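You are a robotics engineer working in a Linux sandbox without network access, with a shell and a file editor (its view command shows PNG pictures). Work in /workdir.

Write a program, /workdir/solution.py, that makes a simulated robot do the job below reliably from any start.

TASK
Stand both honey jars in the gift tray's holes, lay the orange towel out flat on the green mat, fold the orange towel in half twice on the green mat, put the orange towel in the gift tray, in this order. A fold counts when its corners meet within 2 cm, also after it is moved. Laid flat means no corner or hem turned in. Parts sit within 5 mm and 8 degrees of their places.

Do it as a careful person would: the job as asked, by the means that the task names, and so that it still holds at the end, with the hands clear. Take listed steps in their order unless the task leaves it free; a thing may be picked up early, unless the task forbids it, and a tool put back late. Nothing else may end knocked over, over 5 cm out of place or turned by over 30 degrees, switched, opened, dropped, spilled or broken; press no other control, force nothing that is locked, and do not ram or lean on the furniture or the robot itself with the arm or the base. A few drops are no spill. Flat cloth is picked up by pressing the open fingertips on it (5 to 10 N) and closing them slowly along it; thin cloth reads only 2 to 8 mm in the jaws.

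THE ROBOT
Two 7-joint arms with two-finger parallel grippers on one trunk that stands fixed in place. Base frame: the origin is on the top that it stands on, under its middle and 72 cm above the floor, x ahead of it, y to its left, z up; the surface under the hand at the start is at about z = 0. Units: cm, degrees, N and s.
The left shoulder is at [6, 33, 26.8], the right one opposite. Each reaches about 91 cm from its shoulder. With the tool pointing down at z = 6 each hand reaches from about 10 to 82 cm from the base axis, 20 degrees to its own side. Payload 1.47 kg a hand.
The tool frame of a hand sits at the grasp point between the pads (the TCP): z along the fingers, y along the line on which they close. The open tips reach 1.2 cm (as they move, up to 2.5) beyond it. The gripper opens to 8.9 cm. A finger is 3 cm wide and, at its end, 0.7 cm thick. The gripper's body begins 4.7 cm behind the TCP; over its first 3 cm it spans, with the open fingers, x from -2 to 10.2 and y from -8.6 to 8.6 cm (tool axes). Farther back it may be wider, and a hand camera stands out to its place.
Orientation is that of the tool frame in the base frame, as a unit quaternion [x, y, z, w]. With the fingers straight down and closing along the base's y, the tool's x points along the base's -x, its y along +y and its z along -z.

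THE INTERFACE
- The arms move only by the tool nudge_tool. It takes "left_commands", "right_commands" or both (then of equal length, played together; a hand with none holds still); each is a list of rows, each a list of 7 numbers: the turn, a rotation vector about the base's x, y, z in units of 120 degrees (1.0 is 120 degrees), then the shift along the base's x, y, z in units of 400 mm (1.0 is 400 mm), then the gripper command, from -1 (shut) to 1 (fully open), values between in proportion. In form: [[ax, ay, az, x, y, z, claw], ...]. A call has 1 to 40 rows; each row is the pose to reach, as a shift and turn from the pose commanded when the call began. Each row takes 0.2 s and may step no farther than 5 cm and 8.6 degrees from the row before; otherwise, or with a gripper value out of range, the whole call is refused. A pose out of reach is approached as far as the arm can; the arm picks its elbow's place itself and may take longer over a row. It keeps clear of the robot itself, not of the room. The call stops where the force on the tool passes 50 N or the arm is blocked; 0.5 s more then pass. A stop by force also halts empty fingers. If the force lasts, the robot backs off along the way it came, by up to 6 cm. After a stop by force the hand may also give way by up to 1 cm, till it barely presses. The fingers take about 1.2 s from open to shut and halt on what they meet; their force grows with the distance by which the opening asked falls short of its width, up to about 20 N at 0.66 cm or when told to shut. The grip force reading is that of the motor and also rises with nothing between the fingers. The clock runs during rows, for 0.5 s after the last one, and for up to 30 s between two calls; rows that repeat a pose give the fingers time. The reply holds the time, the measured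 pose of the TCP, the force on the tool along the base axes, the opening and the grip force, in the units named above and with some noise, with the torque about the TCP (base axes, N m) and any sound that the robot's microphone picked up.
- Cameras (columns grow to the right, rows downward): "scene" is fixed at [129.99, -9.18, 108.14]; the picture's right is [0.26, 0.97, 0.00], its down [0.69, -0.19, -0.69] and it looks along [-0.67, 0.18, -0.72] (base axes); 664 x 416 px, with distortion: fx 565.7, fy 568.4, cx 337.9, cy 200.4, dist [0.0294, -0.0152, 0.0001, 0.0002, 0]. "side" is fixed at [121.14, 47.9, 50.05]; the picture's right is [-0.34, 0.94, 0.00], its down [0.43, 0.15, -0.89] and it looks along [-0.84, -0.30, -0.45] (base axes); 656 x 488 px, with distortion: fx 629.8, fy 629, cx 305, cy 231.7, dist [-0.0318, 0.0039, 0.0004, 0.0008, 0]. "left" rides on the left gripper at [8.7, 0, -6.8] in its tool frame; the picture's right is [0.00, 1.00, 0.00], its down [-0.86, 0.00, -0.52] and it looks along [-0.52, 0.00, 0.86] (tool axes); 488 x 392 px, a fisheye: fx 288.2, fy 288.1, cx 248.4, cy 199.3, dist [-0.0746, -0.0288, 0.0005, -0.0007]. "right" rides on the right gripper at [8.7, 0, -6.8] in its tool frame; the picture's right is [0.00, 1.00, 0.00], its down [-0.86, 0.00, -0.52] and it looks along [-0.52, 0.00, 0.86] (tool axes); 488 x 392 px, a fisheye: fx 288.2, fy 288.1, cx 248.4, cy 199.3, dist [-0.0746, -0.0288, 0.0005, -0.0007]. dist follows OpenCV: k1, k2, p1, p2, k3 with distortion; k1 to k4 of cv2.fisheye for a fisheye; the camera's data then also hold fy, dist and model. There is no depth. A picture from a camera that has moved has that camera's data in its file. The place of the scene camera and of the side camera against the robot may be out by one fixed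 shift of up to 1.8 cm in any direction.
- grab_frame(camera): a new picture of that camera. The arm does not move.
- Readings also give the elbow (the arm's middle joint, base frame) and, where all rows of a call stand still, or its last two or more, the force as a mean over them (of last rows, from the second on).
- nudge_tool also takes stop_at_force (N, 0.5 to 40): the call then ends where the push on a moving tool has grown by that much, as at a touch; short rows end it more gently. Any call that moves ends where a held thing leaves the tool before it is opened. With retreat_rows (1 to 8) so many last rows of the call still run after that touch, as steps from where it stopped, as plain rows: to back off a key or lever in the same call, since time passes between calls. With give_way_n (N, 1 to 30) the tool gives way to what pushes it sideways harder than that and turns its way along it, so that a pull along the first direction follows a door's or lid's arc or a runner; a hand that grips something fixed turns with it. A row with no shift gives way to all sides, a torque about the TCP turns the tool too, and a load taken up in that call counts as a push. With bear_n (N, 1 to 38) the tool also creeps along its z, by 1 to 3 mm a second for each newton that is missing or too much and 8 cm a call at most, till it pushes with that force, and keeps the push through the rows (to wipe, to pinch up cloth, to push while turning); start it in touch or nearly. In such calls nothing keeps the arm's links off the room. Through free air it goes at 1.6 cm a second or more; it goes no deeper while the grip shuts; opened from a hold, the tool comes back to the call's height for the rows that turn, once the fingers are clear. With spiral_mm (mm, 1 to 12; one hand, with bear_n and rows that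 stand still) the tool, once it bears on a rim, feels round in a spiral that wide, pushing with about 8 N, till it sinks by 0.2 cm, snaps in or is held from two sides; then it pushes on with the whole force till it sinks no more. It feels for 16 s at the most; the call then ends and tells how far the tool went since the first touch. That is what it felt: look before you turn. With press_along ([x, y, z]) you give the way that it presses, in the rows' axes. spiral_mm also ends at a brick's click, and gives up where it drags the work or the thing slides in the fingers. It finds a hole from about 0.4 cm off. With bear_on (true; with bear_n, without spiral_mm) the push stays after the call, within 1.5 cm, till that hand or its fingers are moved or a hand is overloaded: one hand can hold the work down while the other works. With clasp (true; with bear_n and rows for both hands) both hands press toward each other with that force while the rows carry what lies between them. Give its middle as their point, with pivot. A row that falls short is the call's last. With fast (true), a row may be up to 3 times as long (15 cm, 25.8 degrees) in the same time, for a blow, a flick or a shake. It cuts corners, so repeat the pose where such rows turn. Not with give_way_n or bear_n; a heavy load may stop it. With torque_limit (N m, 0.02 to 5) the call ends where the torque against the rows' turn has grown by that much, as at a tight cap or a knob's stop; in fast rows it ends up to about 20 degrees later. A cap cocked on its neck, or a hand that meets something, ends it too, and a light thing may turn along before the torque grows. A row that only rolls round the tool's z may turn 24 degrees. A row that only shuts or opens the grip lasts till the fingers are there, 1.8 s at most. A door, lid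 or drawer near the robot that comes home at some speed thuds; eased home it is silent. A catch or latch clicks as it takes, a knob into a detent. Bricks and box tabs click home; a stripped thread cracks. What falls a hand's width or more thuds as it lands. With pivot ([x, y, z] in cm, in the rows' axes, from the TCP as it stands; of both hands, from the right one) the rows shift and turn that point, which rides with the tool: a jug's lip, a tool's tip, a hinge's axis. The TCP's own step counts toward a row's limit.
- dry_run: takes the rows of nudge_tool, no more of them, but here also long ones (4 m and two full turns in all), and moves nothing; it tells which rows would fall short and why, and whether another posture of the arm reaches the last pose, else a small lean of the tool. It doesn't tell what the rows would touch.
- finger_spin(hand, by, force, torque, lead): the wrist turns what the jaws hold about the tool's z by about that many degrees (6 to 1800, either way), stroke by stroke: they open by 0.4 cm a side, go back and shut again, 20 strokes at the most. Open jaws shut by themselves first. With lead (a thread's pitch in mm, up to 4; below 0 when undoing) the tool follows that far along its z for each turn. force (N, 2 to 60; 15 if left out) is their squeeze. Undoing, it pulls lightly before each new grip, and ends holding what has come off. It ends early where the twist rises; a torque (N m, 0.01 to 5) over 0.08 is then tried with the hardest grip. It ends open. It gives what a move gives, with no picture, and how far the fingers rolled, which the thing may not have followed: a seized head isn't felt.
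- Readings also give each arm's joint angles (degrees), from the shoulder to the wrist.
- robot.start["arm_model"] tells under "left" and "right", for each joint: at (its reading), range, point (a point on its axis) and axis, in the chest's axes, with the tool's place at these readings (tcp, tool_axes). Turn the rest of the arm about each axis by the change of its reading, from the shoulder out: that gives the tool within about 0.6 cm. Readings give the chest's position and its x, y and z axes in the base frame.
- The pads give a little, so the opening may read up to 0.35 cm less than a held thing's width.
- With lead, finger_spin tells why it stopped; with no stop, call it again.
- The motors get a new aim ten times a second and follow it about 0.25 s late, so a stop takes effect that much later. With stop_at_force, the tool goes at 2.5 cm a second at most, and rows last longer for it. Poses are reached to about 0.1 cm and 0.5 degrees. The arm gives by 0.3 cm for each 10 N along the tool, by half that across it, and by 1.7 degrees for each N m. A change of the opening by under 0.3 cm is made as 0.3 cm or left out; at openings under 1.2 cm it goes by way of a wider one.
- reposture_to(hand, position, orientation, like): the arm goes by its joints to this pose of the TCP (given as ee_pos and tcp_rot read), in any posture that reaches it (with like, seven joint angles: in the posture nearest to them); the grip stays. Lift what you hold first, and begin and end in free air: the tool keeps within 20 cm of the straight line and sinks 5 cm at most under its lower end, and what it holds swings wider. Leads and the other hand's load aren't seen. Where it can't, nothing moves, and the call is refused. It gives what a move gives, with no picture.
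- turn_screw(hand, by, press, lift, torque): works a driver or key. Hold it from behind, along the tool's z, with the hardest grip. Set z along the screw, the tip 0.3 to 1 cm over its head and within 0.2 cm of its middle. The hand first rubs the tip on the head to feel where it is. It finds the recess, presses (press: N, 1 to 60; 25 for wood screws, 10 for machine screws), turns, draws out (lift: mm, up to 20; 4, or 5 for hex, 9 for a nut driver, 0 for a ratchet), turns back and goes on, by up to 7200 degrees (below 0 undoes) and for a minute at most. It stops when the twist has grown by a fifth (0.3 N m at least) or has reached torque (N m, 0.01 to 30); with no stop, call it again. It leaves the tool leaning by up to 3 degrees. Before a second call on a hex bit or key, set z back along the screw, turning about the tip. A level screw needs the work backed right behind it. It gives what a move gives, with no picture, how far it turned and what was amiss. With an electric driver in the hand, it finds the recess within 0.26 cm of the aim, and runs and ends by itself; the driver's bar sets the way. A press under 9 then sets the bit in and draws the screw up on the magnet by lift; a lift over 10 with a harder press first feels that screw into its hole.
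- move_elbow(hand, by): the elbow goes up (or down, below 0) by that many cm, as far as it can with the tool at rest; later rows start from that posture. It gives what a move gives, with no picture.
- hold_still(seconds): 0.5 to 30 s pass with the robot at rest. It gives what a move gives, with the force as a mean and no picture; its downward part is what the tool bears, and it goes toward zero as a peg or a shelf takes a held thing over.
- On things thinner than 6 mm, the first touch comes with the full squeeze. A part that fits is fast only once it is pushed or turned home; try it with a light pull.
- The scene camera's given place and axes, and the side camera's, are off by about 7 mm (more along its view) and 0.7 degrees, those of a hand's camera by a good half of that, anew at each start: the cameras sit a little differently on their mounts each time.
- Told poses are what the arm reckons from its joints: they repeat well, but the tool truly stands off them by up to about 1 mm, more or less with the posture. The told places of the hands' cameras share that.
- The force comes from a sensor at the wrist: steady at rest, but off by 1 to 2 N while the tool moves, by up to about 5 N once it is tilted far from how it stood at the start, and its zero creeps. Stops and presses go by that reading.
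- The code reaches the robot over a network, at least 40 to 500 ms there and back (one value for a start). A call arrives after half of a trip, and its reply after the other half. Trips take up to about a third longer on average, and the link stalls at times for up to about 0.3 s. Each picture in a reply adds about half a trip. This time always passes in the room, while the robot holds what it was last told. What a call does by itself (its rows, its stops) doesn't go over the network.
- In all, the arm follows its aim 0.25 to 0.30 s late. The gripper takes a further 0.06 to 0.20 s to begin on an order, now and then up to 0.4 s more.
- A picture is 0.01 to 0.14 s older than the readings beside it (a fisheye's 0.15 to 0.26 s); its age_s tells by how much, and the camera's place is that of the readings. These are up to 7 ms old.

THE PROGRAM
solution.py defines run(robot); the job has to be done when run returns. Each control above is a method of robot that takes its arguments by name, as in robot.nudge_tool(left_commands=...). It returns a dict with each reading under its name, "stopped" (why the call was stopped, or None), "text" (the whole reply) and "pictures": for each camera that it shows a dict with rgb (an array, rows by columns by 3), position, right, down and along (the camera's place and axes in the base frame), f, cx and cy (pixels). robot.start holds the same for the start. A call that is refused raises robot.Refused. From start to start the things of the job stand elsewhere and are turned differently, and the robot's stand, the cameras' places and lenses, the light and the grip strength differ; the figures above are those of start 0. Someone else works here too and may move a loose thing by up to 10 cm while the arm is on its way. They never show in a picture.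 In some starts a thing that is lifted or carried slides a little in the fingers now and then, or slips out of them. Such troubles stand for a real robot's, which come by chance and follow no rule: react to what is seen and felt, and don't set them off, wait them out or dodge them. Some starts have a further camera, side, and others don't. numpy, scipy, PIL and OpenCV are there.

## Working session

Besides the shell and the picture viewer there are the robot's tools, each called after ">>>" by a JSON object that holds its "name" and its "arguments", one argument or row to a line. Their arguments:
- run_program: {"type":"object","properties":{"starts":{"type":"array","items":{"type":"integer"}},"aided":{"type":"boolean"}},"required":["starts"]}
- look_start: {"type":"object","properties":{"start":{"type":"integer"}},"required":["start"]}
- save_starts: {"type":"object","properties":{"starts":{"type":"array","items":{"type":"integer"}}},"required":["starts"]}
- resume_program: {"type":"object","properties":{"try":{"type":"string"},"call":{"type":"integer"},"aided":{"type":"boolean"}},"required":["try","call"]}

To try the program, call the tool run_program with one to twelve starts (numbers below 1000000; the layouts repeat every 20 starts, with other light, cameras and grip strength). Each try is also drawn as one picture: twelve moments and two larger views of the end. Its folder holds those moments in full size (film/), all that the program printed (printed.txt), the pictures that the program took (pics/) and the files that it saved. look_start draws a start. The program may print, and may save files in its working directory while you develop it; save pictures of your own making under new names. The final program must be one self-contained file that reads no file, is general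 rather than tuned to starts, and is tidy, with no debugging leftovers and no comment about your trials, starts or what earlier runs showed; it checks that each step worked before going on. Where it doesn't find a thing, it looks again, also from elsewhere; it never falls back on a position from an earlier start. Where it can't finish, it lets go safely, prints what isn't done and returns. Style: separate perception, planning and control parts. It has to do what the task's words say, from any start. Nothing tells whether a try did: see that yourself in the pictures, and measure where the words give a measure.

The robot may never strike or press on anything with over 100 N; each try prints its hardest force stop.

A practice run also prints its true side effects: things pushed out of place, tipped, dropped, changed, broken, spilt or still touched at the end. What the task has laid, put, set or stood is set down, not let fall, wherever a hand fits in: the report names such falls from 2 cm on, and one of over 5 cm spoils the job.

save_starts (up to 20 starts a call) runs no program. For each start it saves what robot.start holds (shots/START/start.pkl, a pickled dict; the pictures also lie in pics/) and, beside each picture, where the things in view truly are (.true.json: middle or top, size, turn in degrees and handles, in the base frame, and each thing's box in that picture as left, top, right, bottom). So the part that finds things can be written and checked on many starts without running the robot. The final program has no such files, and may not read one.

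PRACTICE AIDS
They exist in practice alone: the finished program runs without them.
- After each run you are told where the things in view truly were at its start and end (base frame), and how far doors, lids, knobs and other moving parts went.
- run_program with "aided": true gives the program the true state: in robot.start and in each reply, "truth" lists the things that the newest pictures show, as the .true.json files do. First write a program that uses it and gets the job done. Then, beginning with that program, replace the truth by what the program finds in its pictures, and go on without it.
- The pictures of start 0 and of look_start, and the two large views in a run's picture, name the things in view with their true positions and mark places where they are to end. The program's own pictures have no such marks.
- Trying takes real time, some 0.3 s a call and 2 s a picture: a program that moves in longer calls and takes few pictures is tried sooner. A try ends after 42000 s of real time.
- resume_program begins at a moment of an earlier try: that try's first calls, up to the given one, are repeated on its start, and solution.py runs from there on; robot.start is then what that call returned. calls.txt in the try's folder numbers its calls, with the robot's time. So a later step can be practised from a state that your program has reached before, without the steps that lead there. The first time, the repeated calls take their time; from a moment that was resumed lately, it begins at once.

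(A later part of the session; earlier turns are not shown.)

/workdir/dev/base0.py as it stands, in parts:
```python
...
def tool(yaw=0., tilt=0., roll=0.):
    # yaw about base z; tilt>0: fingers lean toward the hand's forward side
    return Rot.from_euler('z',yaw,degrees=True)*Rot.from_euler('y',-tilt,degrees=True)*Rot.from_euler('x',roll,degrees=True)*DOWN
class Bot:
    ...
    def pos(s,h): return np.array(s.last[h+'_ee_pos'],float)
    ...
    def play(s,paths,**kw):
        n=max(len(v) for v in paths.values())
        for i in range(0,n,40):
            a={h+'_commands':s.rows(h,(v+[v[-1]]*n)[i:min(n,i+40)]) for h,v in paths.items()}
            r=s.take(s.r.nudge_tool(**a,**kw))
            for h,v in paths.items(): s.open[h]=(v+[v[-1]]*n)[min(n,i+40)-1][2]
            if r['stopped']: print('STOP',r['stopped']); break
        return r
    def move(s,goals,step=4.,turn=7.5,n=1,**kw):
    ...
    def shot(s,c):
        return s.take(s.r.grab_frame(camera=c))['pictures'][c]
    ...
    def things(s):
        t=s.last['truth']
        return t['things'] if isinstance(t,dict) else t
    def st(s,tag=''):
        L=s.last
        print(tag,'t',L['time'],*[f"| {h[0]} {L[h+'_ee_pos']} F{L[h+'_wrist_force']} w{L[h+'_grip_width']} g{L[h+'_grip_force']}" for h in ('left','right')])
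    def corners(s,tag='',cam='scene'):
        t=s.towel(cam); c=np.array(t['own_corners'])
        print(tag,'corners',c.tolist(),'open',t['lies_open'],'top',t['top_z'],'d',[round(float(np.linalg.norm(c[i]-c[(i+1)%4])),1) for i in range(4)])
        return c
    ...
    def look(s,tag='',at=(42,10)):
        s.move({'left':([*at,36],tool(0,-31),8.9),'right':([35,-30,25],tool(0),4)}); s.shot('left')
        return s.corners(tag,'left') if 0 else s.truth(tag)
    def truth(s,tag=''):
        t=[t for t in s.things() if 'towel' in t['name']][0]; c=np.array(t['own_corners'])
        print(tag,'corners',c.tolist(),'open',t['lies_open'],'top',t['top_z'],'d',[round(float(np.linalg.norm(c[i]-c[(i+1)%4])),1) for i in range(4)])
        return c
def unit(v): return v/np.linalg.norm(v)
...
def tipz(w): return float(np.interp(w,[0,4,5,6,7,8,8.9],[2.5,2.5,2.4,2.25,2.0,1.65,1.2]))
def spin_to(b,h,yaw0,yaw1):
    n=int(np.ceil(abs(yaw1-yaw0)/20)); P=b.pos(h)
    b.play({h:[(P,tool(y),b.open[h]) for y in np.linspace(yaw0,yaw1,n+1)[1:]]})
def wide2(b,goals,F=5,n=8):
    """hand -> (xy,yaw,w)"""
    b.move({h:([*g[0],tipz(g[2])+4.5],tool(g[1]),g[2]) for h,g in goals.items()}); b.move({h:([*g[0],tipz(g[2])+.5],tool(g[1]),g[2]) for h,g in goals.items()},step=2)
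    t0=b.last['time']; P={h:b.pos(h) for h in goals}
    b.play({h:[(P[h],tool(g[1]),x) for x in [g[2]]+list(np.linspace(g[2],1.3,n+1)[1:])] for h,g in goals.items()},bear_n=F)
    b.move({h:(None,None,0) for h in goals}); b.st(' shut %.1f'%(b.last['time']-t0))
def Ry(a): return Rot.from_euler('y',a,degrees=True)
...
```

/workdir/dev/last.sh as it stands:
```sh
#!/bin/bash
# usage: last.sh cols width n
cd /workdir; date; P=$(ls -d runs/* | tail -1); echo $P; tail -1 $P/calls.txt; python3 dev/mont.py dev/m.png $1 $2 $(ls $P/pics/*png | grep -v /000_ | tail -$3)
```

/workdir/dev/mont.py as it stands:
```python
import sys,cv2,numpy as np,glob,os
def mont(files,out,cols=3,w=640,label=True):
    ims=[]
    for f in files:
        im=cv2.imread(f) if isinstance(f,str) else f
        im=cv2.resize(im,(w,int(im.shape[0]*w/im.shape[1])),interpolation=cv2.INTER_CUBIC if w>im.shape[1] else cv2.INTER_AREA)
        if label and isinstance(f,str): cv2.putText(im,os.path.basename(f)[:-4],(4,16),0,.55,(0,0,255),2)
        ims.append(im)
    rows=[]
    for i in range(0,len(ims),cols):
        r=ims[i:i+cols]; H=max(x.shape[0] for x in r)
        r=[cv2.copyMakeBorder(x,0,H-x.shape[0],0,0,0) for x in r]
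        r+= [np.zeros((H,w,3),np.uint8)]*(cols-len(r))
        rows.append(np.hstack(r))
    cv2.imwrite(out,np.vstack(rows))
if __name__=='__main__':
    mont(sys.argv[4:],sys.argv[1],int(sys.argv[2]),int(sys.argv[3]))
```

>>> {"name": "resume_program", "arguments": {
  "try": "runs/014_start0",
  "call": 102,
  "aided": true
}}

```text
start 0: the program ran to its end; ended at 269 s after 22 calls; force stops 0; side effects: none; picture: runs/018_start0/film.png
truly, at the start (base frame, cm): little honey jar middle [42.1, 20.3, 3.8], turned 66.0 degrees; little honey jar middle [42.7, 30.6, 3.8], turned 115.0 degrees; orange towel middle [49.5, -22.0, 2.1], its own corners [[38.7, -31.2, 0.6], [40.2, -22.8, 0.1], [61.4, -16.7, 0.7], [45.2, -26.2, 5.6]], 20% lying open; green mat top [40.0, 10.5, 0.0], turned 90.0 degrees; gift tray top [47.5, 48.0, 0.5], turned 90.0 degrees; gift tray middle [44.0, 48.0, 1.8], turned 90.0 degrees
truly, at the end (base frame, cm): little honey jar middle [30.1, 41.0, 4.3], turned 65.0 degrees; little honey jar middle [30.1, 55.0, 4.3], turned 116.0 degrees; orange towel middle [40.5, 10.1, 0.6], its own corners [[45.2, 1.7, 0.1], [46.9, -1.5, 1.2], [47.0, -1.3, 1.5], [44.8, 0.3, 0.1]], 26% lying open; green mat top [40.0, 10.5, 0.0], turned 90.0 degrees; gift tray top [47.5, 48.0, 0.5], turned 90.0 degrees
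 t 222.3 | l [42.0, 24.97, 14.94] F[0.3, 0.0, 0.0] w7.0 g0.0 | r [41.98, -4.99, 15.04] F[0.1, -0.1, 0.1] w7.08 g0.2
 shut 16.7 t 242.1 | l [42.22, 19.81, 2.78] F[0.0, -0.6, 5.7] w1.12 g17.3 | r [42.15, 2.13, 2.75] F[1.3, 0.0, 4.6] w0.48 g4.6
pinched corners [[28.1, 1.2, 0.1], [54.6, -1.0, 0.3], [54.6, -1.3, 0.4], [29.9, 0.2, 0.9]] open 0.43 top 3.2 d [26.6, 0.3, 24.8, 2.2]
 t 244.7 | l [41.79, 19.92, 17.78] F[0.2, -0.2, -0.1] w1.12 g17.2 | r [41.77, 1.97, 17.69] F[-0.2, 0.2, -0.2] w0.44 g4.7
up corners [[38.5, 2.0, 0.1], [42.3, -0.7, 2.6], [42.2, -1.3, 2.7], [39.4, 0.0, 3.0]] open 0.06 top 18.2 d [5.3, 0.6, 3.1, 3.6]
 t 247.5 | l [49.92, 19.75, 16.48] F[0.3, 0.0, 0.0] w1.12 g17.3 | r [50.05, 2.24, 16.61] F[0.1, 0.2, -0.2] w0.44 g4.4
 t 250.8 | l [38.09, 19.82, 7.93] F[0.5, -0.1, -0.1] w1.12 g16.7 | r [38.04, 2.04, 7.96] F[0.2, 0.1, -0.1] w0.44 g4.4
 t 254.2 | l [32.97, 19.76, 3.21] F[0.4, -0.1, -0.2] w1.08 g15.4 | r [33.02, 2.2, 3.12] F[0.3, 0.3, -0.1] w0.48 g4.4
down corners [[45.2, 1.7, 0.1], [46.9, -1.5, 1.2], [46.9, -1.3, 1.5], [44.8, 0.4, 0.1]] open 0.25 top 3.5 d [3.8, 0.4, 3.0, 1.4]
open corners [[45.2, 1.7, 0.1], [46.9, -1.5, 1.2], [47.0, -1.3, 1.5], [44.8, 0.3, 0.1]] open 0.26 top 2.9 d [3.8, 0.4, 3.1, 1.5]
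off corners [[45.2, 1.7, 0.1], [46.9, -1.5, 1.2], [47.0, -1.3, 1.5], [44.8, 0.3, 0.1]] open 0.26 top 2.5 d [3.8, 0.4, 3.1, 1.5]
fold2 corners [[45.2, 1.7, 0.1], [46.9, -1.5, 1.2], [47.0, -1.3, 1.5], [44.8, 0.3, 0.1]] open 0.26 top 2.5 d [3.8, 0.4, 3.1, 1.5]
```

```bash
cd /workdir; dev/last.sh 3 500 7
```

```text
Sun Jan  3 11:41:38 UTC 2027
runs/018_start0
124 268.5 s grab_frame
```

View /workdir/dev/m.png

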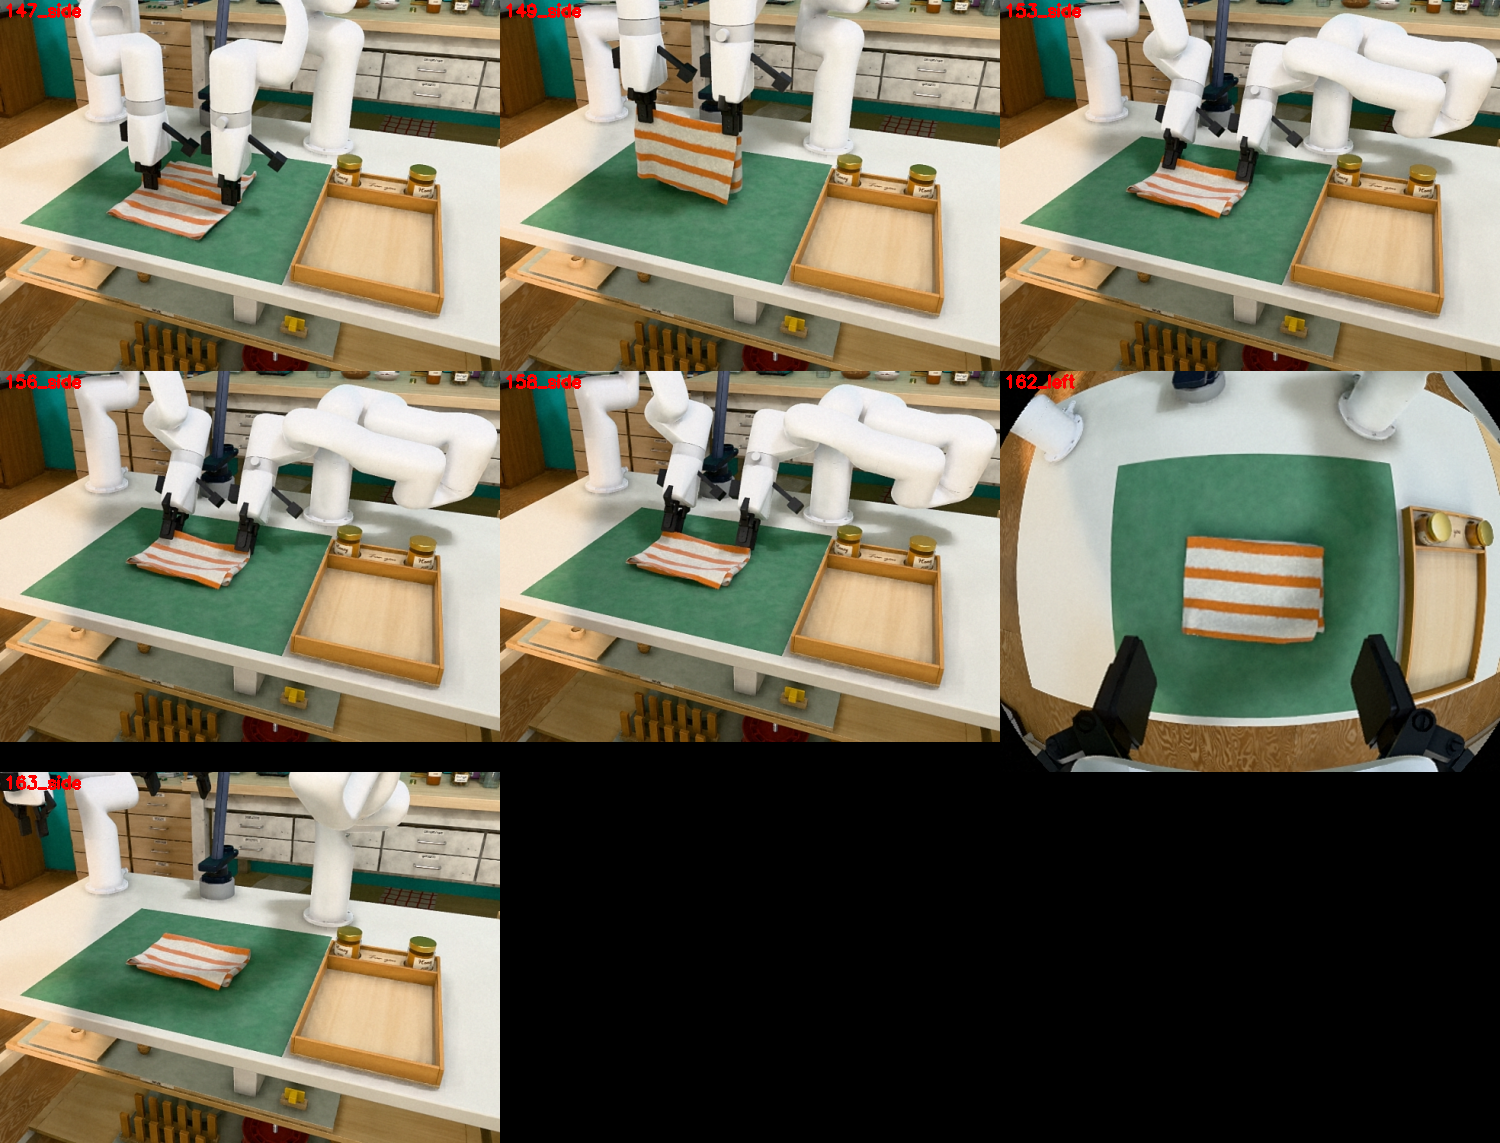

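```bash
cd /workdir; cat > dev/e15.py <<'E'
def run(robot):
    b=Bot(robot); H=('left','right')
    c=b.truth('start')[:,:2]; M=c.mean(0); u=unit(c[1]+c[2]-c[0]-c[3]); n=np.array([-u[1],u[0]]); a=np.degrees(np.arctan2(u[1],u[0]))
    b.move({'left':([42,25,15],tool(0),7),'right':([42,-5,15],tool(-90),7)}); spin_to(b,'left',0,270)
    WL,WR,LIFT=%s
    wide2(b,{'left':(M+n*19.6,270+a,WL)},n=5); b.corners('pinchedL','side')
    if LIFT: b.move({'left':(b.pos('left')+[0,0,LIFT],None,0)},step=2); b.corners('liftL','side')
    c=b.truth()[:,:2]; M2=M+n*(1.7+21.5-np.sqrt(21.5**2-LIFT**2))
    b.move({'right':([*M2,8],tool(-90+a),WR)}); b.shot('right')
    wide2(b,{'right':(M2,-90+a,WR)},n=5); b.corners('pinchedR','side')
    b.move({'left':([*(M+n*19.6),20],None,0),'right':([*(M+n*1.7),20],None,0)},step=3); b.st(); b.corners('up','side')
E
sed 's/%s/6,6,0/' dev/e15.py | cat dev/base0.py - > solution.py
```

```text
(no output)
```

>>> {"name": "resume_program", "arguments": {
  "try": "runs/014_start0",
  "call": 102,
  "aided": true
}}

```text
start 0: the program ran to its end; ended at 249 s after 16 calls; force stops 0; side effects: gift towel is still touched; picture: runs/019_start0/film.png
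truly, at the start (base frame, cm): little honey jar middle [42.1, 20.3, 3.8], turned 66.0 degrees; little honey jar middle [42.7, 30.6, 3.8], turned 115.0 degrees; orange towel middle [49.5, -22.0, 2.1], its own corners [[38.7, -31.2, 0.6], [40.2, -22.8, 0.1], [61.4, -16.7, 0.7], [45.2, -26.2, 5.6]], 20% lying open; green mat top [40.0, 10.5, 0.0], turned 90.0 degrees; gift tray top [47.5, 48.0, 0.5], turned 90.0 degrees; gift tray middle [44.0, 48.0, 1.8], turned 90.0 degrees
truly, at the end (base frame, cm): little honey jar middle [30.1, 41.0, 4.3], turned 65.0 degrees; little honey jar middle [30.1, 55.0, 4.3], turned 116.0 degrees; orange towel middle [42.4, 9.9, 10.6], its own corners [[41.7, 1.0, 1.1], [43.1, -0.6, 4.5], [43.1, -1.0, 4.5], [39.4, -0.7, 5.0]], 6% lying open; green mat top [40.0, 10.5, 0.0], turned 90.0 degrees; gift tray top [47.5, 48.0, 0.5], turned 90.0 degrees; gift tray middle [44.1, 48.0, 1.8], turned 90.0 degrees
start corners [[26.1, 1.0, 0.1], [57.7, -0.3, 0.4], [57.8, -0.8, 0.4], [26.6, 0.4, 0.9]] open 0.51 top 1.4 d [31.6, 0.5, 31.2, 1.1]
 shut 5.6 t 230.9 | l [42.88, 19.62, 2.74] F[0.3, 0.1, 4.2] w0.44 g20.4 | r [42.0, -4.98, 15.05] F[-0.1, 0.1, 0.1] w7.08 g0.0
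pinchedL corners [[26.3, 2.4, 0.1], [57.7, 1.1, 0.4], [57.8, 0.8, 0.5], [26.7, 1.8, 0.9]] open 0.47 top 2.4 d [31.4, 0.3, 31.1, 1.1]
 corners [[26.3, 2.4, 0.1], [57.7, 1.1, 0.4], [57.8, 0.8, 0.5], [26.7, 1.8, 0.9]] open 0.47 top 2.4 d [31.4, 0.3, 31.1, 1.1]
 shut 9.6 t 245.6 | l [42.88, 19.62, 2.74] F[0.3, 0.2, 4.3] w0.44 g20.3 | r [42.34, 1.88, 2.8] F[1.2, 1.0, 4.7] w0.44 g5.1
pinchedR corners [[27.9, 1.2, 0.1], [55.0, -0.3, 0.2], [55.0, -0.6, 0.3], [29.9, 0.2, 0.8]] open 0.43 top 3.2 d [27.1, 0.3, 25.1, 2.3]
 t 248.2 | l [42.77, 19.71, 19.85] F[0.6, -0.1, -0.4] w0.44 g20.1 | r [41.85, 1.62, 19.65] F[0.1, 0.2, -0.5] w0.44 g5.1
up corners [[41.0, 1.1, 1.1], [42.5, -0.5, 4.5], [42.5, -0.9, 4.5], [38.7, -0.6, 5.2]] open 0.07 top 19.8 d [4.0, 0.4, 3.9, 5.0]
```

```bash
cd /workdir; sed 's/%s/5,6,6/' dev/e15.py | cat dev/base0.py - > solution.py
```

```text
(no output)
```

>>> {"name": "resume_program", "arguments": {
  "try": "runs/014_start0",
  "call": 102,
  "aided": true
}}

```text
start 0: the program ran to its end; ended at 247 s after 18 calls; force stops 0; side effects: gift towel is still touched; picture: runs/020_start0/film.png
truly, at the start (base frame, cm): little honey jar middle [42.1, 20.3, 3.8], turned 66.0 degrees; little honey jar middle [42.7, 30.6, 3.8], turned 115.0 degrees; orange towel middle [49.5, -22.0, 2.1], its own corners [[38.7, -31.2, 0.6], [40.2, -22.8, 0.1], [61.4, -16.7, 0.7], [45.2, -26.2, 5.6]], 20% lying open; green mat top [40.0, 10.5, 0.0], turned 90.0 degrees; gift tray top [47.5, 48.0, 0.5], turned 90.0 degrees; gift tray middle [44.0, 48.0, 1.8], turned 90.0 degrees
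truly, at the end (base frame, cm): little honey jar middle [30.1, 41.0, 4.3], turned 65.0 degrees; little honey jar middle [30.1, 55.0, 4.3], turned 116.0 degrees; orange towel middle [42.3, 10.0, 11.0], its own corners [[40.9, 0.2, 2.9], [43.0, 0.3, 3.1], [43.6, -0.9, 4.9], [38.9, -0.5, 5.5]], 6% lying open; green mat top [40.0, 10.5, 0.0], turned 90.0 degrees; gift tray top [47.5, 48.0, 0.5], turned 90.0 degrees; gift tray middle [44.1, 48.0, 1.8], turned 90.0 degrees
start corners [[26.1, 1.0, 0.1], [57.7, -0.3, 0.4], [57.8, -0.8, 0.4], [26.6, 0.4, 0.9]] open 0.51 top 1.4 d [31.6, 0.5, 31.2, 1.1]
 shut 5.2 t 230.5 | l [42.86, 19.63, 2.77] F[0.0, 0.2, 4.4] w0.4 g19.8 | r [41.98, -5.0, 15.04] F[0.0, 0.0, 0.1] w7.08 g0.0
pinchedL corners [[26.2, 2.1, 0.1], [57.7, 0.6, 0.4], [57.8, 0.2, 0.4], [26.6, 1.5, 0.9]] open 0.48 top 2.0 d [31.5, 0.4, 31.2, 1.1]
liftL corners [[26.7, 4.1, 0.1], [57.4, 2.4, 0.4], [57.5, 2.0, 0.4], [27.1, 3.4, 0.9]] open 0.44 top 7.5 d [30.7, 0.4, 30.4, 1.1]
 corners [[26.7, 4.1, 0.1], [57.4, 2.4, 0.4], [57.5, 2.0, 0.4], [27.1, 3.4, 0.9]] open 0.44 top 7.5 d [30.7, 0.4, 30.4, 1.1]
 shut 5.5 t 243.2 | l [42.79, 19.66, 8.55] F[0.4, -0.4, -0.3] w0.4 g19.4 | r [42.19, 2.66, 2.74] F[-0.1, -0.1, 5.0] w0.4 g19.3
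pinchedR corners [[28.5, 3.2, 0.1], [55.7, 1.9, 0.4], [55.0, 1.2, 0.4], [29.8, 2.3, 0.9]] open 0.4 top 7.5 d [27.2, 1.0, 25.2, 1.8]
 t 245.9 | l [42.8, 19.66, 20.01] F[0.2, -0.1, 0.0] w0.4 g19.9 | r [42.04, 1.67, 19.76] F[-0.1, 0.2, -0.4] w0.4 g19.8
up corners [[41.7, 0.1, 2.9], [44.2, 0.4, 3.3], [44.5, -0.7, 5.0], [39.5, -0.6, 5.4]] open 0.06 top 20.0 d [2.5, 2.0, 5.0, 3.4]
```

```bash
cd /workdir; python3 dev/mont.py dev/m.png 3 500 $(ls runs/019*/pics/*png runs/020*/pics/*png | grep -v /000_)
```

```text
(no output)
```

View /workdir/dev/m.png

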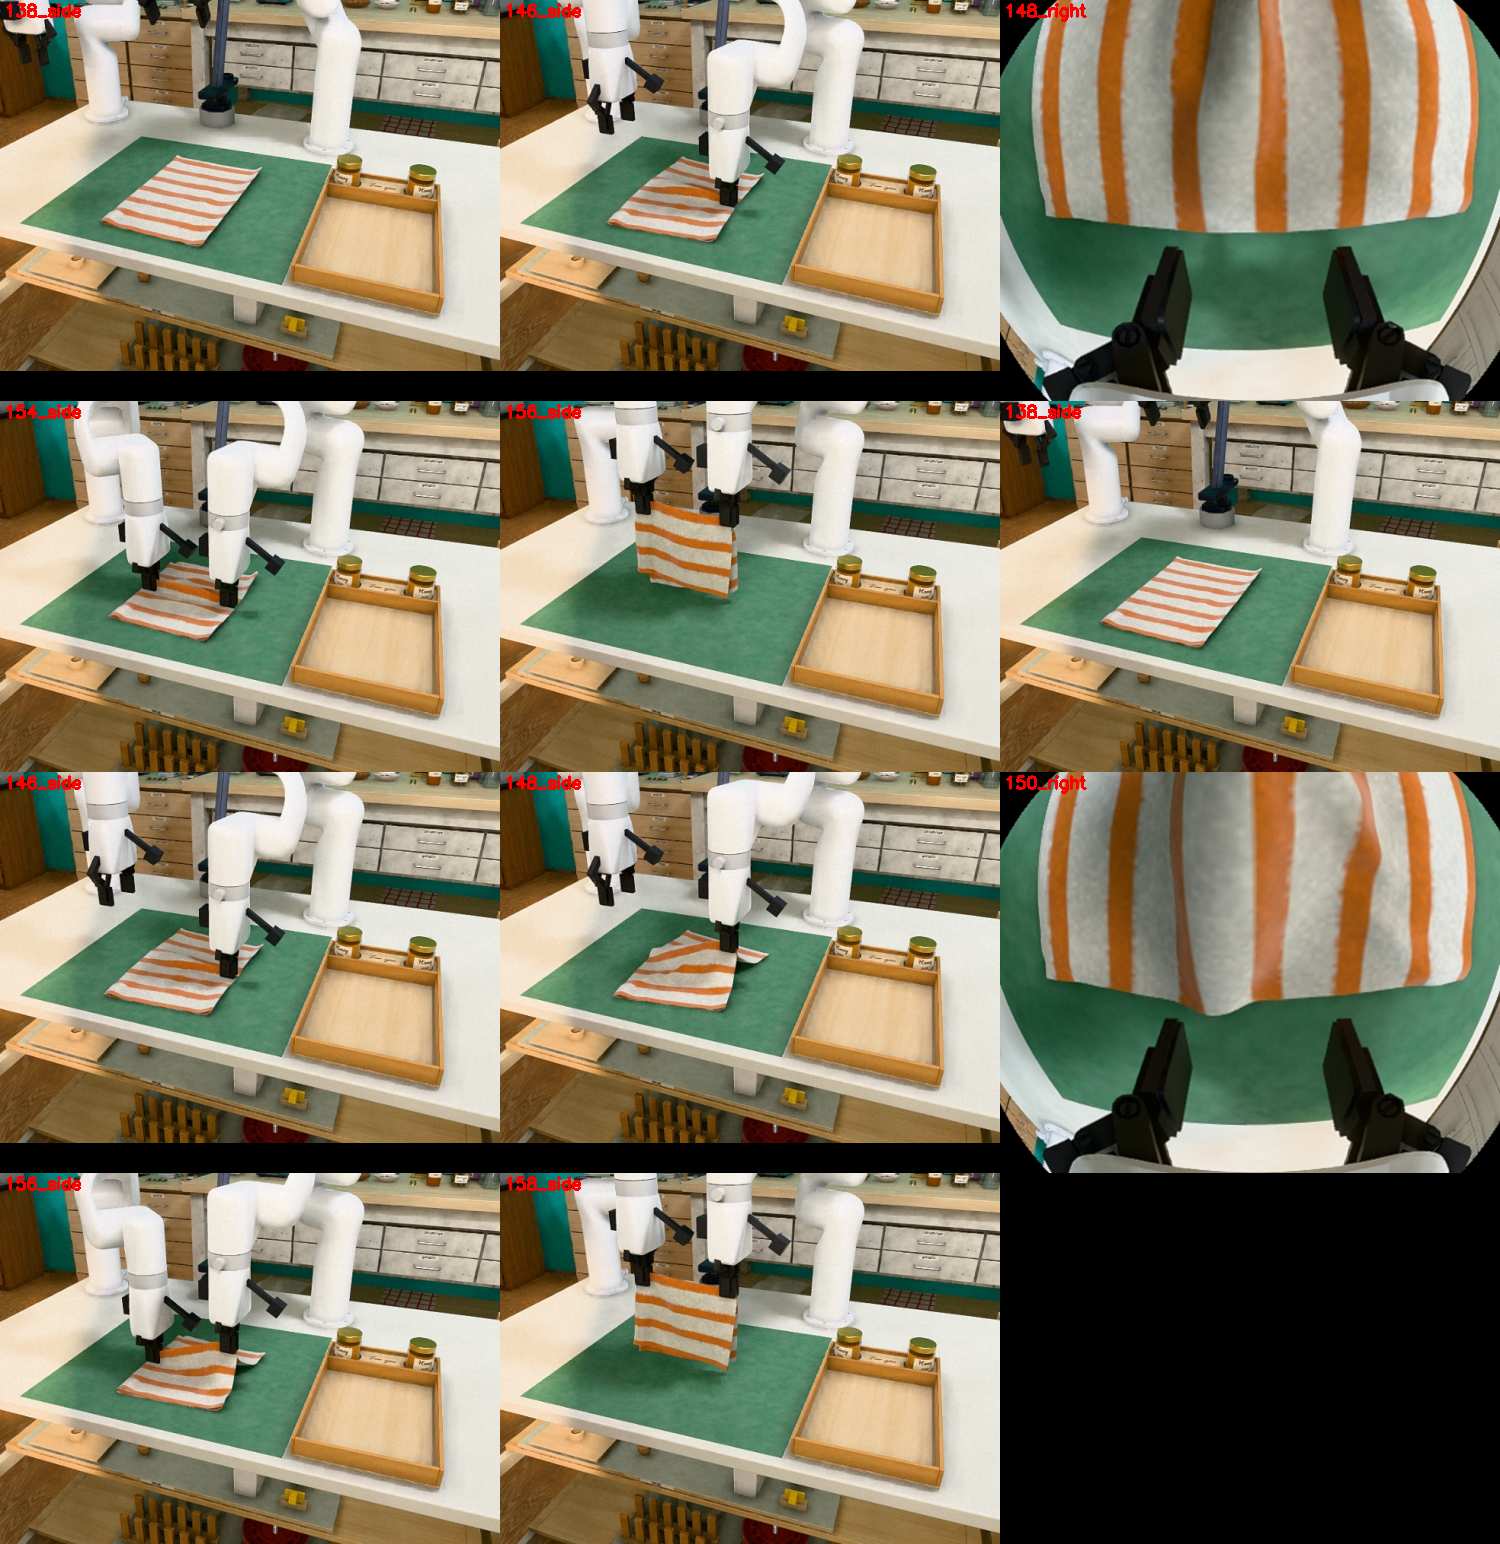

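```bash
cd /workdir; cat > dev/e16.py <<'E'
def cs(b): return np.array([t for t in b.things() if 'towel' in t['name']][0]['own_corners'])
def run(robot):
    b=Bot(robot); h='right'
    b.move({'left':([35,42,25],tool(0),4)})
    for x,y,F,W in ((42,1.0,3,7),(35,1.0,10,7),(48,3,6,7)):
        c0=cs(b); R=tool(-90); y=y+c0[:,1].mean()
        print('==',x,y,F,W)
        b.move({h:([x,y,7],R,W)}); b.move({h:([x,y,tipz(W)+.5],R,W)},step=2)
        b.move({h:(None,R,W)},n=2,bear_n=F)
        for w in (6,5,4,3,2,0):
            b.move({h:([x,y,b.pos(h)[2]],R,w)},bear_n=F); d=cs(b)-c0
            L=b.last; print(' w',L['right_grip_width'],'z',L['right_ee_pos'][2],'F',L['right_wrist_force'],'near low/top',d[0,0].round(1),d[3,0].round(1),'far',d[1,0].round(1),d[2,0].round(1),'t',L['time'])
        b.move({h:([x,y,b.pos(h)[2]],R,4)}); b.move({h:([x,y,7],R,4)})
E
cat dev/base0.py dev/e16.py > solution.py
```

```text
(no output)
```

>>> {"name": "resume_program", "arguments": {
  "try": "runs/014_start0",
  "call": 102,
  "aided": true
}}

```text
start 0: the program ran to its end; ended at 276 s after 34 calls; force stops 0; side effects: none; picture: runs/021_start0/film.png
truly, at the start (base frame, cm): little honey jar middle [42.1, 20.3, 3.8], turned 66.0 degrees; little honey jar middle [42.7, 30.6, 3.8], turned 115.0 degrees; orange towel middle [49.5, -22.0, 2.1], its own corners [[38.7, -31.2, 0.6], [40.2, -22.8, 0.1], [61.4, -16.7, 0.7], [45.2, -26.2, 5.6]], 20% lying open; green mat top [40.0, 10.5, 0.0], turned 90.0 degrees; gift tray top [47.5, 48.0, 0.5], turned 90.0 degrees; gift tray middle [44.0, 48.0, 1.8], turned 90.0 degrees
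truly, at the end (base frame, cm): little honey jar middle [30.1, 41.0, 4.3], turned 65.0 degrees; little honey jar middle [30.1, 55.0, 4.3], turned 116.0 degrees; orange towel middle [41.3, 8.0, 0.5], its own corners [[26.3, -1.2, 0.1], [52.4, -3.5, 0.1], [52.2, -4.3, 0.7], [28.4, -2.5, 1.0]], 46% lying open; green mat top [40.0, 10.5, 0.0], turned 90.0 degrees; gift tray top [47.5, 48.0, 0.5], turned 90.0 degrees; gift tray middle [44.1, 48.0, 1.8], turned 90.0 degrees; feed hole cork middle [36.5, -6.0, -30.0], turned 90.0 degrees; hive feeder middle [37.0, 23.2, -26.3], turned 90.0 degrees; hive board middle [28.5, 2.0, -30.9], turned 90.0 degrees
== 42 1.075 3 7
 w 6.01 z 2.4 F [0.6, 0.2, 2.0] near low/top 0.6 0.6 far -0.2 -0.2 t 225.2
 w 4.84 z 2.58 F [-0.2, 0.1, 6.0] near low/top 1.0 1.0 far -1.0 -1.1 t 226.9
 w 3.92 z 2.67 F [-1.0, 0.3, 6.5] near low/top 1.6 1.6 far -1.5 -1.5 t 228.5
 w 2.99 z 2.74 F [-0.2, 0.6, 4.5] near low/top 2.1 2.2 far -2.0 -2.1 t 230.2
 w 2.09 z 2.78 F [1.1, 0.3, 4.2] near low/top 2.2 2.6 far -2.5 -2.5 t 231.8
 w 0.73 z 2.76 F [1.2, 0.6, 3.9] near low/top 2.2 3.3 far -3.6 -3.7 t 233.4
== 35 -0.10000000000000009 10 7
 w 6.12 z 2.29 F [-1.1, -0.1, 12.9] near low/top 0.5 0.5 far 0.0 0.0 t 243.1
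 w 4.44 z 2.56 F [-1.2, 0.1, 15.3] near low/top 1.3 1.3 far -0.4 -0.5 t 244.8
 w 4.07 z 2.62 F [0.1, 1.2, 13.8] near low/top 1.6 1.7 far -0.4 -0.5 t 245.9
 w 2.93 z 2.73 F [0.0, 0.5, 12.9] near low/top 2.0 2.1 far -1.0 -1.1 t 247.5
 w 2.05 z 2.75 F [-0.3, -1.4, 13.5] near low/top 2.4 2.5 far -1.6 -1.7 t 248.6
 w 0.48 z 2.73 F [0.8, -0.6, 10.7] near low/top 2.7 3.2 far -2.0 -2.0 t 254.5
== 48 0.9750000000000001 6 7
 w 6.01 z 2.33 F [-0.2, 0.3, 7.8] near low/top 0.0 0.0 far -0.4 -0.4 t 264.1
 w 4.99 z 2.51 F [-0.8, 1.1, 9.0] near low/top 0.0 0.0 far -1.0 -0.9 t 265.7
 w 3.96 z 2.67 F [-1.1, 0.9, 10.6] near low/top -0.2 -0.2 far -1.6 -1.4 t 267.4
 w 2.99 z 2.72 F [-0.2, 0.2, 8.5] near low/top -0.6 -0.6 far -2.0 -1.9 t 269.0
 w 2.0 z 2.76 F [1.1, 0.4, 6.8] near low/top -1.0 -1.1 far -2.1 -2.4 t 270.6
 w 0.48 z 2.73 F [0.5, 1.0, 6.1] near low/top -1.4 -1.5 far -2.6 -2.7 t 272.2
```

```bash
cd /workdir; cat runs/021*/printed.txt
```

```text
== 42 1.075 3 7
 w 6.01 z 2.4 F [0.6, 0.2, 2.0] near low/top 0.6 0.6 far -0.2 -0.2 t 225.2
 w 4.84 z 2.58 F [-0.2, 0.1, 6.0] near low/top 1.0 1.0 far -1.0 -1.1 t 226.9
 w 3.92 z 2.67 F [-1.0, 0.3, 6.5] near low/top 1.6 1.6 far -1.5 -1.5 t 228.5
 w 2.99 z 2.74 F [-0.2, 0.6, 4.5] near low/top 2.1 2.2 far -2.0 -2.1 t 230.2
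 w 2.09 z 2.78 F [1.1, 0.3, 4.2] near low/top 2.2 2.6 far -2.5 -2.5 t 231.8
 w 0.73 z 2.76 F [1.2, 0.6, 3.9] near low/top 2.2 3.3 far -3.6 -3.7 t 233.4
== 35 -0.10000000000000009 10 7
 w 6.12 z 2.29 F [-1.1, -0.1, 12.9] near low/top 0.5 0.5 far 0.0 0.0 t 243.1
 w 4.44 z 2.56 F [-1.2, 0.1, 15.3] near low/top 1.3 1.3 far -0.4 -0.5 t 244.8
 w 4.07 z 2.62 F [0.1, 1.2, 13.8] near low/top 1.6 1.7 far -0.4 -0.5 t 245.9
 w 2.93 z 2.73 F [0.0, 0.5, 12.9] near low/top 2.0 2.1 far -1.0 -1.1 t 247.5
 w 2.05 z 2.75 F [-0.3, -1.4, 13.5] near low/top 2.4 2.5 far -1.6 -1.7 t 248.6
 w 0.48 z 2.73 F [0.8, -0.6, 10.7] near low/top 2.7 3.2 far -2.0 -2.0 t 254.5
== 48 0.9750000000000001 6 7
 w 6.01 z 2.33 F [-0.2, 0.3, 7.8] near low/top 0.0 0.0 far -0.4 -0.4 t 264.1
 w 4.99 z 2.51 F [-0.8, 1.1, 9.0] near low/top 0.0 0.0 far -1.0 -0.9 t 265.7
 w 3.96 z 2.67 F [-1.1, 0.9, 10.6] near low/top -0.2 -0.2 far -1.6 -1.4 t 267.4
 w 2.99 z 2.72 F [-0.2, 0.2, 8.5] near low/top -0.6 -0.6 far -2.0 -1.9 t 269.0
 w 2.0 z 2.76 F [1.1, 0.4, 6.8] near low/top -1.0 -1.1 far -2.1 -2.4 t 270.6
 w 0.48 z 2.73 F [0.5, 1.0, 6.1] near low/top -1.4 -1.5 far -2.6 -2.7 t 272.2
```

```bash
cd /workdir
cat >> dev/base0.py <<'E'
def cs(b): return np.array([t for t in b.things() if 'towel' in t['name']][0]['own_corners'])
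def wide3(b,goals,F=5,W=7,w1=3,rise=.4,n=4):
    """hand -> (xy,yaw)"""
    b.move({h:([*g[0],tipz(W)+4.5],tool(g[1]),W) for h,g in goals.items()}); b.move({h:([*g[0],tipz(W)+.4],tool(g[1]),W) for h,g in goals.items()},step=2)
    t0=b.last['time']; P={h:b.pos(h) for h in goals}
    b.play({h:[(P[h],tool(g[1]),x) for x in [W]+list(np.linspace(W,w1,n+1)[1:])] for h,g in goals.items()},bear_n=F); b.st(' gathered')
    b.play({h:[([*g[0],b.pos(h)[2]+rise],tool(g[1]),0)]*2 for h,g in goals.items()}); b.st(' shut %.1f'%(b.last['time']-t0))
E
cat > dev/e15.py <<'E'
def run(robot):
    b=Bot(robot); H=('left','right')
    c=b.truth('start')[:,:2]; M=c.mean(0); u=unit(c[1]+c[2]-c[0]-c[3]); n=np.array([-u[1],u[0]]); a=np.degrees(np.arctan2(u[1],u[0]))
    b.move({'left':([42,25,15],tool(0),7),'right':([42,-5,15],tool(-90),7)}); spin_to(b,'left',0,270)
    c0=cs(b)
    wide3(b,{'left':(M+n*20.,270+a),'right':(M+n*1.3,-90+a)}); print((cs(b)-c0).round(1).tolist())
    yl,yr=10+9.35,10-9.35
    def both(x,z,a=0,step=3,**kw): b.move({'left':([x,yl,z],Ry(-a)*tool(270),0),'right':([x,yr,z],Ry(-a)*tool(-90),0)},step=step,**kw); b.st()
    b.move({h:(b.pos(h)+[0,0,16],None,0) for h in H},step=3); b.corners('up','side')
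    both(52,17); b.truth(); both(39,8,15,2); b.truth(); both(33,3.2,35,2); b.corners('down','side')
    b.move({h:(None,None,3) for h in H})
    b.move({h:(b.pos(h)+[-3,0,4],None,3) for h in H},step=2)
    b.move({'left':([40,25,20],tool(270),4),'right':([35,-25,20],tool(0),4)}); spin_to(b,'left',270,0)
    b.look('fold2'); b.shot('side')
E
cat dev/base0.py dev/e15.py > solution.py
```

```text
(no output)
```

>>> {"name": "resume_program", "arguments": {
  "try": "runs/014_start0",
  "call": 102,
  "aided": true
}}

```text
start 0: the program ran to its end; ended at 256 s after 19 calls; force stops 0; side effects: none; picture: runs/022_start0/film.png
truly, at the start (base frame, cm): little honey jar middle [42.1, 20.3, 3.8], turned 66.0 degrees; little honey jar middle [42.7, 30.6, 3.8], turned 115.0 degrees; orange towel middle [49.5, -22.0, 2.1], its own corners [[38.7, -31.2, 0.6], [40.2, -22.8, 0.1], [61.4, -16.7, 0.7], [45.2, -26.2, 5.6]], 20% lying open; green mat top [40.0, 10.5, 0.0], turned 90.0 degrees; gift tray top [47.5, 48.0, 0.5], turned 90.0 degrees; gift tray middle [44.0, 48.0, 1.8], turned 90.0 degrees
truly, at the end (base frame, cm): little honey jar middle [30.1, 41.0, 4.3], turned 65.0 degrees; little honey jar middle [30.1, 55.0, 4.3], turned 116.0 degrees; orange towel middle [39.9, 9.8, 0.4], its own corners [[49.8, 1.6, 0.1], [47.3, -0.6, 0.6], [47.4, -0.9, 0.9], [46.1, -1.1, 0.1]], 27% lying open; green mat top [40.0, 10.5, 0.0], turned 90.0 degrees; gift tray top [47.5, 48.0, 0.5], turned 90.0 degrees
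start corners [[26.1, 1.0, 0.1], [57.7, -0.3, 0.4], [57.8, -0.8, 0.4], [26.6, 0.4, 0.9]] open 0.51 top 1.4 d [31.6, 0.5, 31.2, 1.1]
 gathered t 228.8 | l [42.98, 20.01, 2.76] F[0.8, 0.0, 4.3] w2.97 g0.4 | r [42.15, 1.43, 2.75] F[0.0, 1.0, 4.7] w2.93 g1.4
 shut 5.3 t 230.6 | l [42.67, 20.14, 2.92] F[0.4, -0.4, 0.2] w0.4 g17.1 | r [41.92, 1.29, 2.87] F[0.2, 0.3, 0.3] w0.4 g14.5
[[1.9, 0.5, 0.0], [-3.1, -0.1, -0.1], [-3.1, 0.0, -0.1], [2.9, 0.0, 0.0]]
up corners [[40.4, 2.5, 0.5], [43.1, 0.5, 3.5], [43.0, -0.1, 3.7], [39.4, 0.0, 4.0]] open 0.08 top 19.4 d [4.5, 0.6, 3.6, 4.4]
 t 235.1 | l [52.03, 19.36, 16.99] F[0.3, 0.0, -0.1] w0.4 g20.2 | r [52.16, 0.66, 17.05] F[0.0, 0.3, -0.2] w0.4 g19.5
 corners [[48.5, 1.7, 0.1], [52.6, -0.4, 1.7], [52.7, -1.0, 1.9], [49.6, -0.9, 2.3]] open 0.07 top 17.5 d [4.9, 0.6, 3.1, 3.6]
 t 237.6 | l [38.93, 19.36, 8.03] F[0.6, 0.0, -0.2] w0.35 g20.0 | r [38.84, 0.68, 8.01] F[0.2, 0.2, -0.2] w0.4 g20.0
 corners [[47.8, 1.5, 0.1], [49.6, -0.5, 2.0], [49.9, -0.9, 2.2], [47.8, -1.0, 0.3]] open 0.2 top 8.4 d [3.3, 0.5, 2.8, 2.5]
 t 241.2 | l [33.04, 19.35, 3.2] F[0.4, 0.0, 0.0] w0.35 g19.9 | r [33.08, 0.64, 3.22] F[0.3, 0.3, 0.5] w0.4 g20.1
down corners [[49.8, 1.6, 0.1], [47.3, -0.6, 0.6], [47.3, -0.9, 0.8], [46.1, -1.1, 0.1]] open 0.26 top 3.5 d [3.4, 0.4, 1.4, 4.6]
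fold2 corners [[49.8, 1.6, 0.1], [47.3, -0.6, 0.6], [47.4, -0.9, 0.9], [46.1, -1.1, 0.1]] open 0.27 top 2.1 d [3.4, 0.4, 1.5, 4.6]
```

```bash
cd /workdir; dev/last.sh 2 600 4
```

```text
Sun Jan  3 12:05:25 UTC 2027
runs/022_start0
121 255.8 s grab_frame
```

View /workdir/dev/m.png

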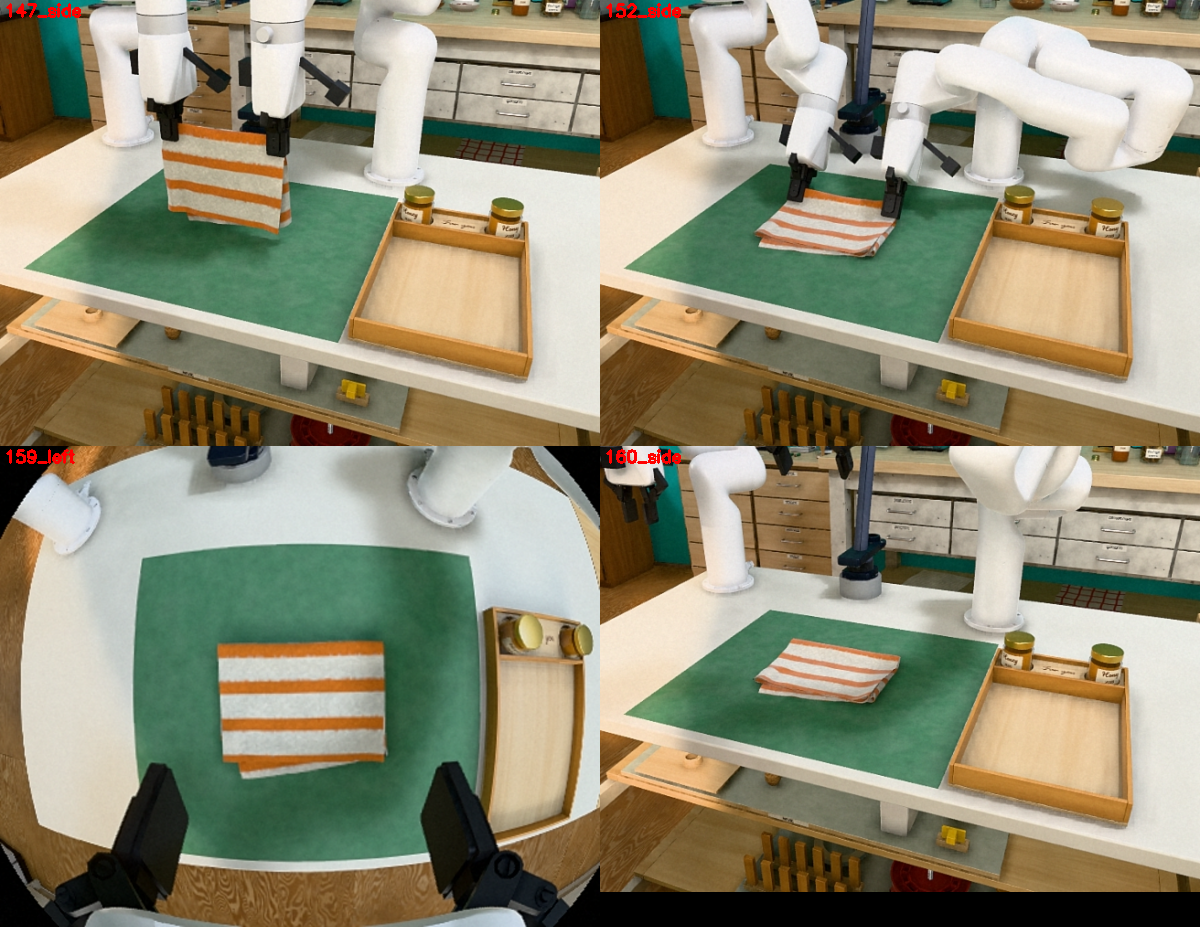

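```bash
cd /workdir; cat > dev/e15.py <<'E'
def run(robot):
    b=Bot(robot); H=('left','right')
    c=b.truth('start')[:,:2]; M=c.mean(0); u=unit(c[1]+c[2]-c[0]-c[3]); n=np.array([-u[1],u[0]]); a=np.degrees(np.arctan2(u[1],u[0]))
    b.move({'left':([42,25,15],tool(0),7),'right':([42,-5,15],tool(-90),7)}); spin_to(b,'left',0,270)
    c0=cs(b); goals={'left':(M+n*20.,270+a),'right':(M+n*1.3,-90+a)}; W=7.8; F=5
    b.move({h:([*g[0],tipz(W)+4.5],tool(g[1]),W) for h,g in goals.items()}); b.move({h:([*g[0],tipz(W)+.4],tool(g[1]),W) for h,g in goals.items()},step=2)
    P={h:b.pos(h) for h in goals}
    b.play({h:[(P[h],tool(g[1]),x) for x in [W]+list(np.linspace(W,2.0,6)[1:])] for h,g in goals.items()},bear_n=F); b.st(' gathered'); print((cs(b)-c0).round(1).tolist()); b.shot('right')
    b.move({h:(b.pos(h)+[0,0,4],None,2) for h in H},step=2); b.st(); print((cs(b)-c0).round(1).tolist()); b.shot('right')
    b.move({h:(b.pos(h)+[0,0,13],None,2) for h in H},step=2); b.st(); b.corners('up','side'); b.shot('right')
    for w in (1.6,1.25,0):
        b.move({h:(None,None,w) for h in H}); b.st(); b.truth(); b.shot('right')
E
cat dev/base0.py dev/e15.py > solution.py
```

```text
(no output)
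```

>>> {"name": "resume_program", "arguments": {
  "try": "runs/014_start0",
  "call": 102,
  "aided": true
}}

```text
start 0: the program ran to its end; ended at 242 s after 17 calls; force stops 0; side effects: none; picture: runs/023_start0/film.png
truly, at the start (base frame, cm): little honey jar middle [42.1, 20.3, 3.8], turned 66.0 degrees; little honey jar middle [42.7, 30.6, 3.8], turned 115.0 degrees; orange towel middle [49.5, -22.0, 2.1], its own corners [[38.7, -31.2, 0.6], [40.2, -22.8, 0.1], [61.4, -16.7, 0.7], [45.2, -26.2, 5.6]], 20% lying open; green mat top [40.0, 10.5, 0.0], turned 90.0 degrees; gift tray top [47.5, 48.0, 0.5], turned 90.0 degrees; gift tray middle [44.0, 48.0, 1.8], turned 90.0 degrees
truly, at the end (base frame, cm): little honey jar middle [30.1, 41.0, 4.3], turned 65.0 degrees; little honey jar middle [30.1, 55.0, 4.3], turned 116.0 degrees; orange towel middle [42.3, 10.3, 0.5], its own corners [[28.3, 1.1, 0.1], [55.1, -0.4, 0.3], [55.2, -0.7, 0.4], [28.9, 0.6, 0.9]], 43% lying open; green mat top [40.0, 10.5, 0.0], turned 90.0 degrees; gift tray top [47.5, 48.0, 0.5], turned 90.0 degrees; gift tray middle [44.1, 48.0, 1.8], turned 90.0 degrees
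start corners [[26.1, 1.0, 0.1], [57.7, -0.3, 0.4], [57.8, -0.8, 0.4], [26.6, 0.4, 0.9]] open 0.51 top 1.4 d [31.6, 0.5, 31.2, 1.1]
 gathered t 229.5 | l [42.91, 20.0, 2.77] F[0.9, -1.2, 4.1] w1.91 g1.1 | r [42.15, 1.47, 2.78] F[-0.6, 1.0, 4.4] w1.87 g1.2
[[3.0, -0.2, 0.0], [-2.7, -0.1, -0.2], [-2.7, 0.0, -0.1], [3.1, -0.1, 0.0]]
STOP stopped in row 2 (right hand): the held thing left the tool; the commanded pose is now the measured one
 t 231.3 | l [42.81, 20.06, 6.59] F[0.5, 0.0, -0.1] w1.87 g0.1 | r [42.05, 1.32, 6.42] F[0.1, 0.1, -0.1] w1.85 g0.0
[[2.2, 0.1, 0.0], [-2.6, -0.1, -0.1], [-2.6, 0.1, 0.0], [2.3, 0.2, 0.0]]
 t 234.1 | l [42.76, 20.1, 19.68] F[0.3, -0.2, 0.1] w1.87 g0.0 | r [42.12, 1.35, 19.45] F[0.1, 0.4, 0.1] w1.85 g0.0
up corners [[28.3, 1.1, 0.1], [55.1, -0.4, 0.3], [55.2, -0.7, 0.4], [28.9, 0.6, 0.9]] open 0.43 top 3.4 d [26.8, 0.3, 26.3, 1.1]
 t 236.7 | l [42.77, 20.09, 19.63] F[0.2, -0.2, 0.0] w1.61 g0.1 | r [42.09, 1.33, 19.34] F[-0.1, 0.1, -0.1] w1.52 g0.1
 corners [[28.3, 1.1, 0.1], [55.1, -0.4, 0.3], [55.2, -0.7, 0.4], [28.9, 0.6, 0.9]] open 0.43 top 3.4 d [26.8, 0.3, 26.3, 1.1]
 t 238.9 | l [42.77, 20.09, 19.63] F[0.2, -0.1, 0.1] w1.21 g0.1 | r [42.09, 1.33, 19.34] F[-0.1, 0.1, -0.1] w1.23 g0.0
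 corners [[28.3, 1.1, 0.1], [55.1, -0.4, 0.3], [55.2, -0.7, 0.4], [28.9, 0.6, 0.9]] open 0.43 top 3.4 d [26.8, 0.3, 26.3, 1.1]
 t 241.1 | l [42.77, 20.1, 19.63] F[0.2, -0.1, -0.1] w0.0 g15.6 | r [42.09, 1.33, 19.33] F[0.0, 0.2, -0.1] w0.0 g14.8
 corners [[28.3, 1.1, 0.1], [55.1, -0.4, 0.3], [55.2, -0.7, 0.4], [28.9, 0.6, 0.9]] open 0.43 top 3.4 d [26.8, 0.3, 26.3, 1.1]
```

```bash
cd /workdir; dev/last.sh 4 400 7
```

```text
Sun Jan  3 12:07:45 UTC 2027
runs/023_start0
119 241.4 s grab_frame
```

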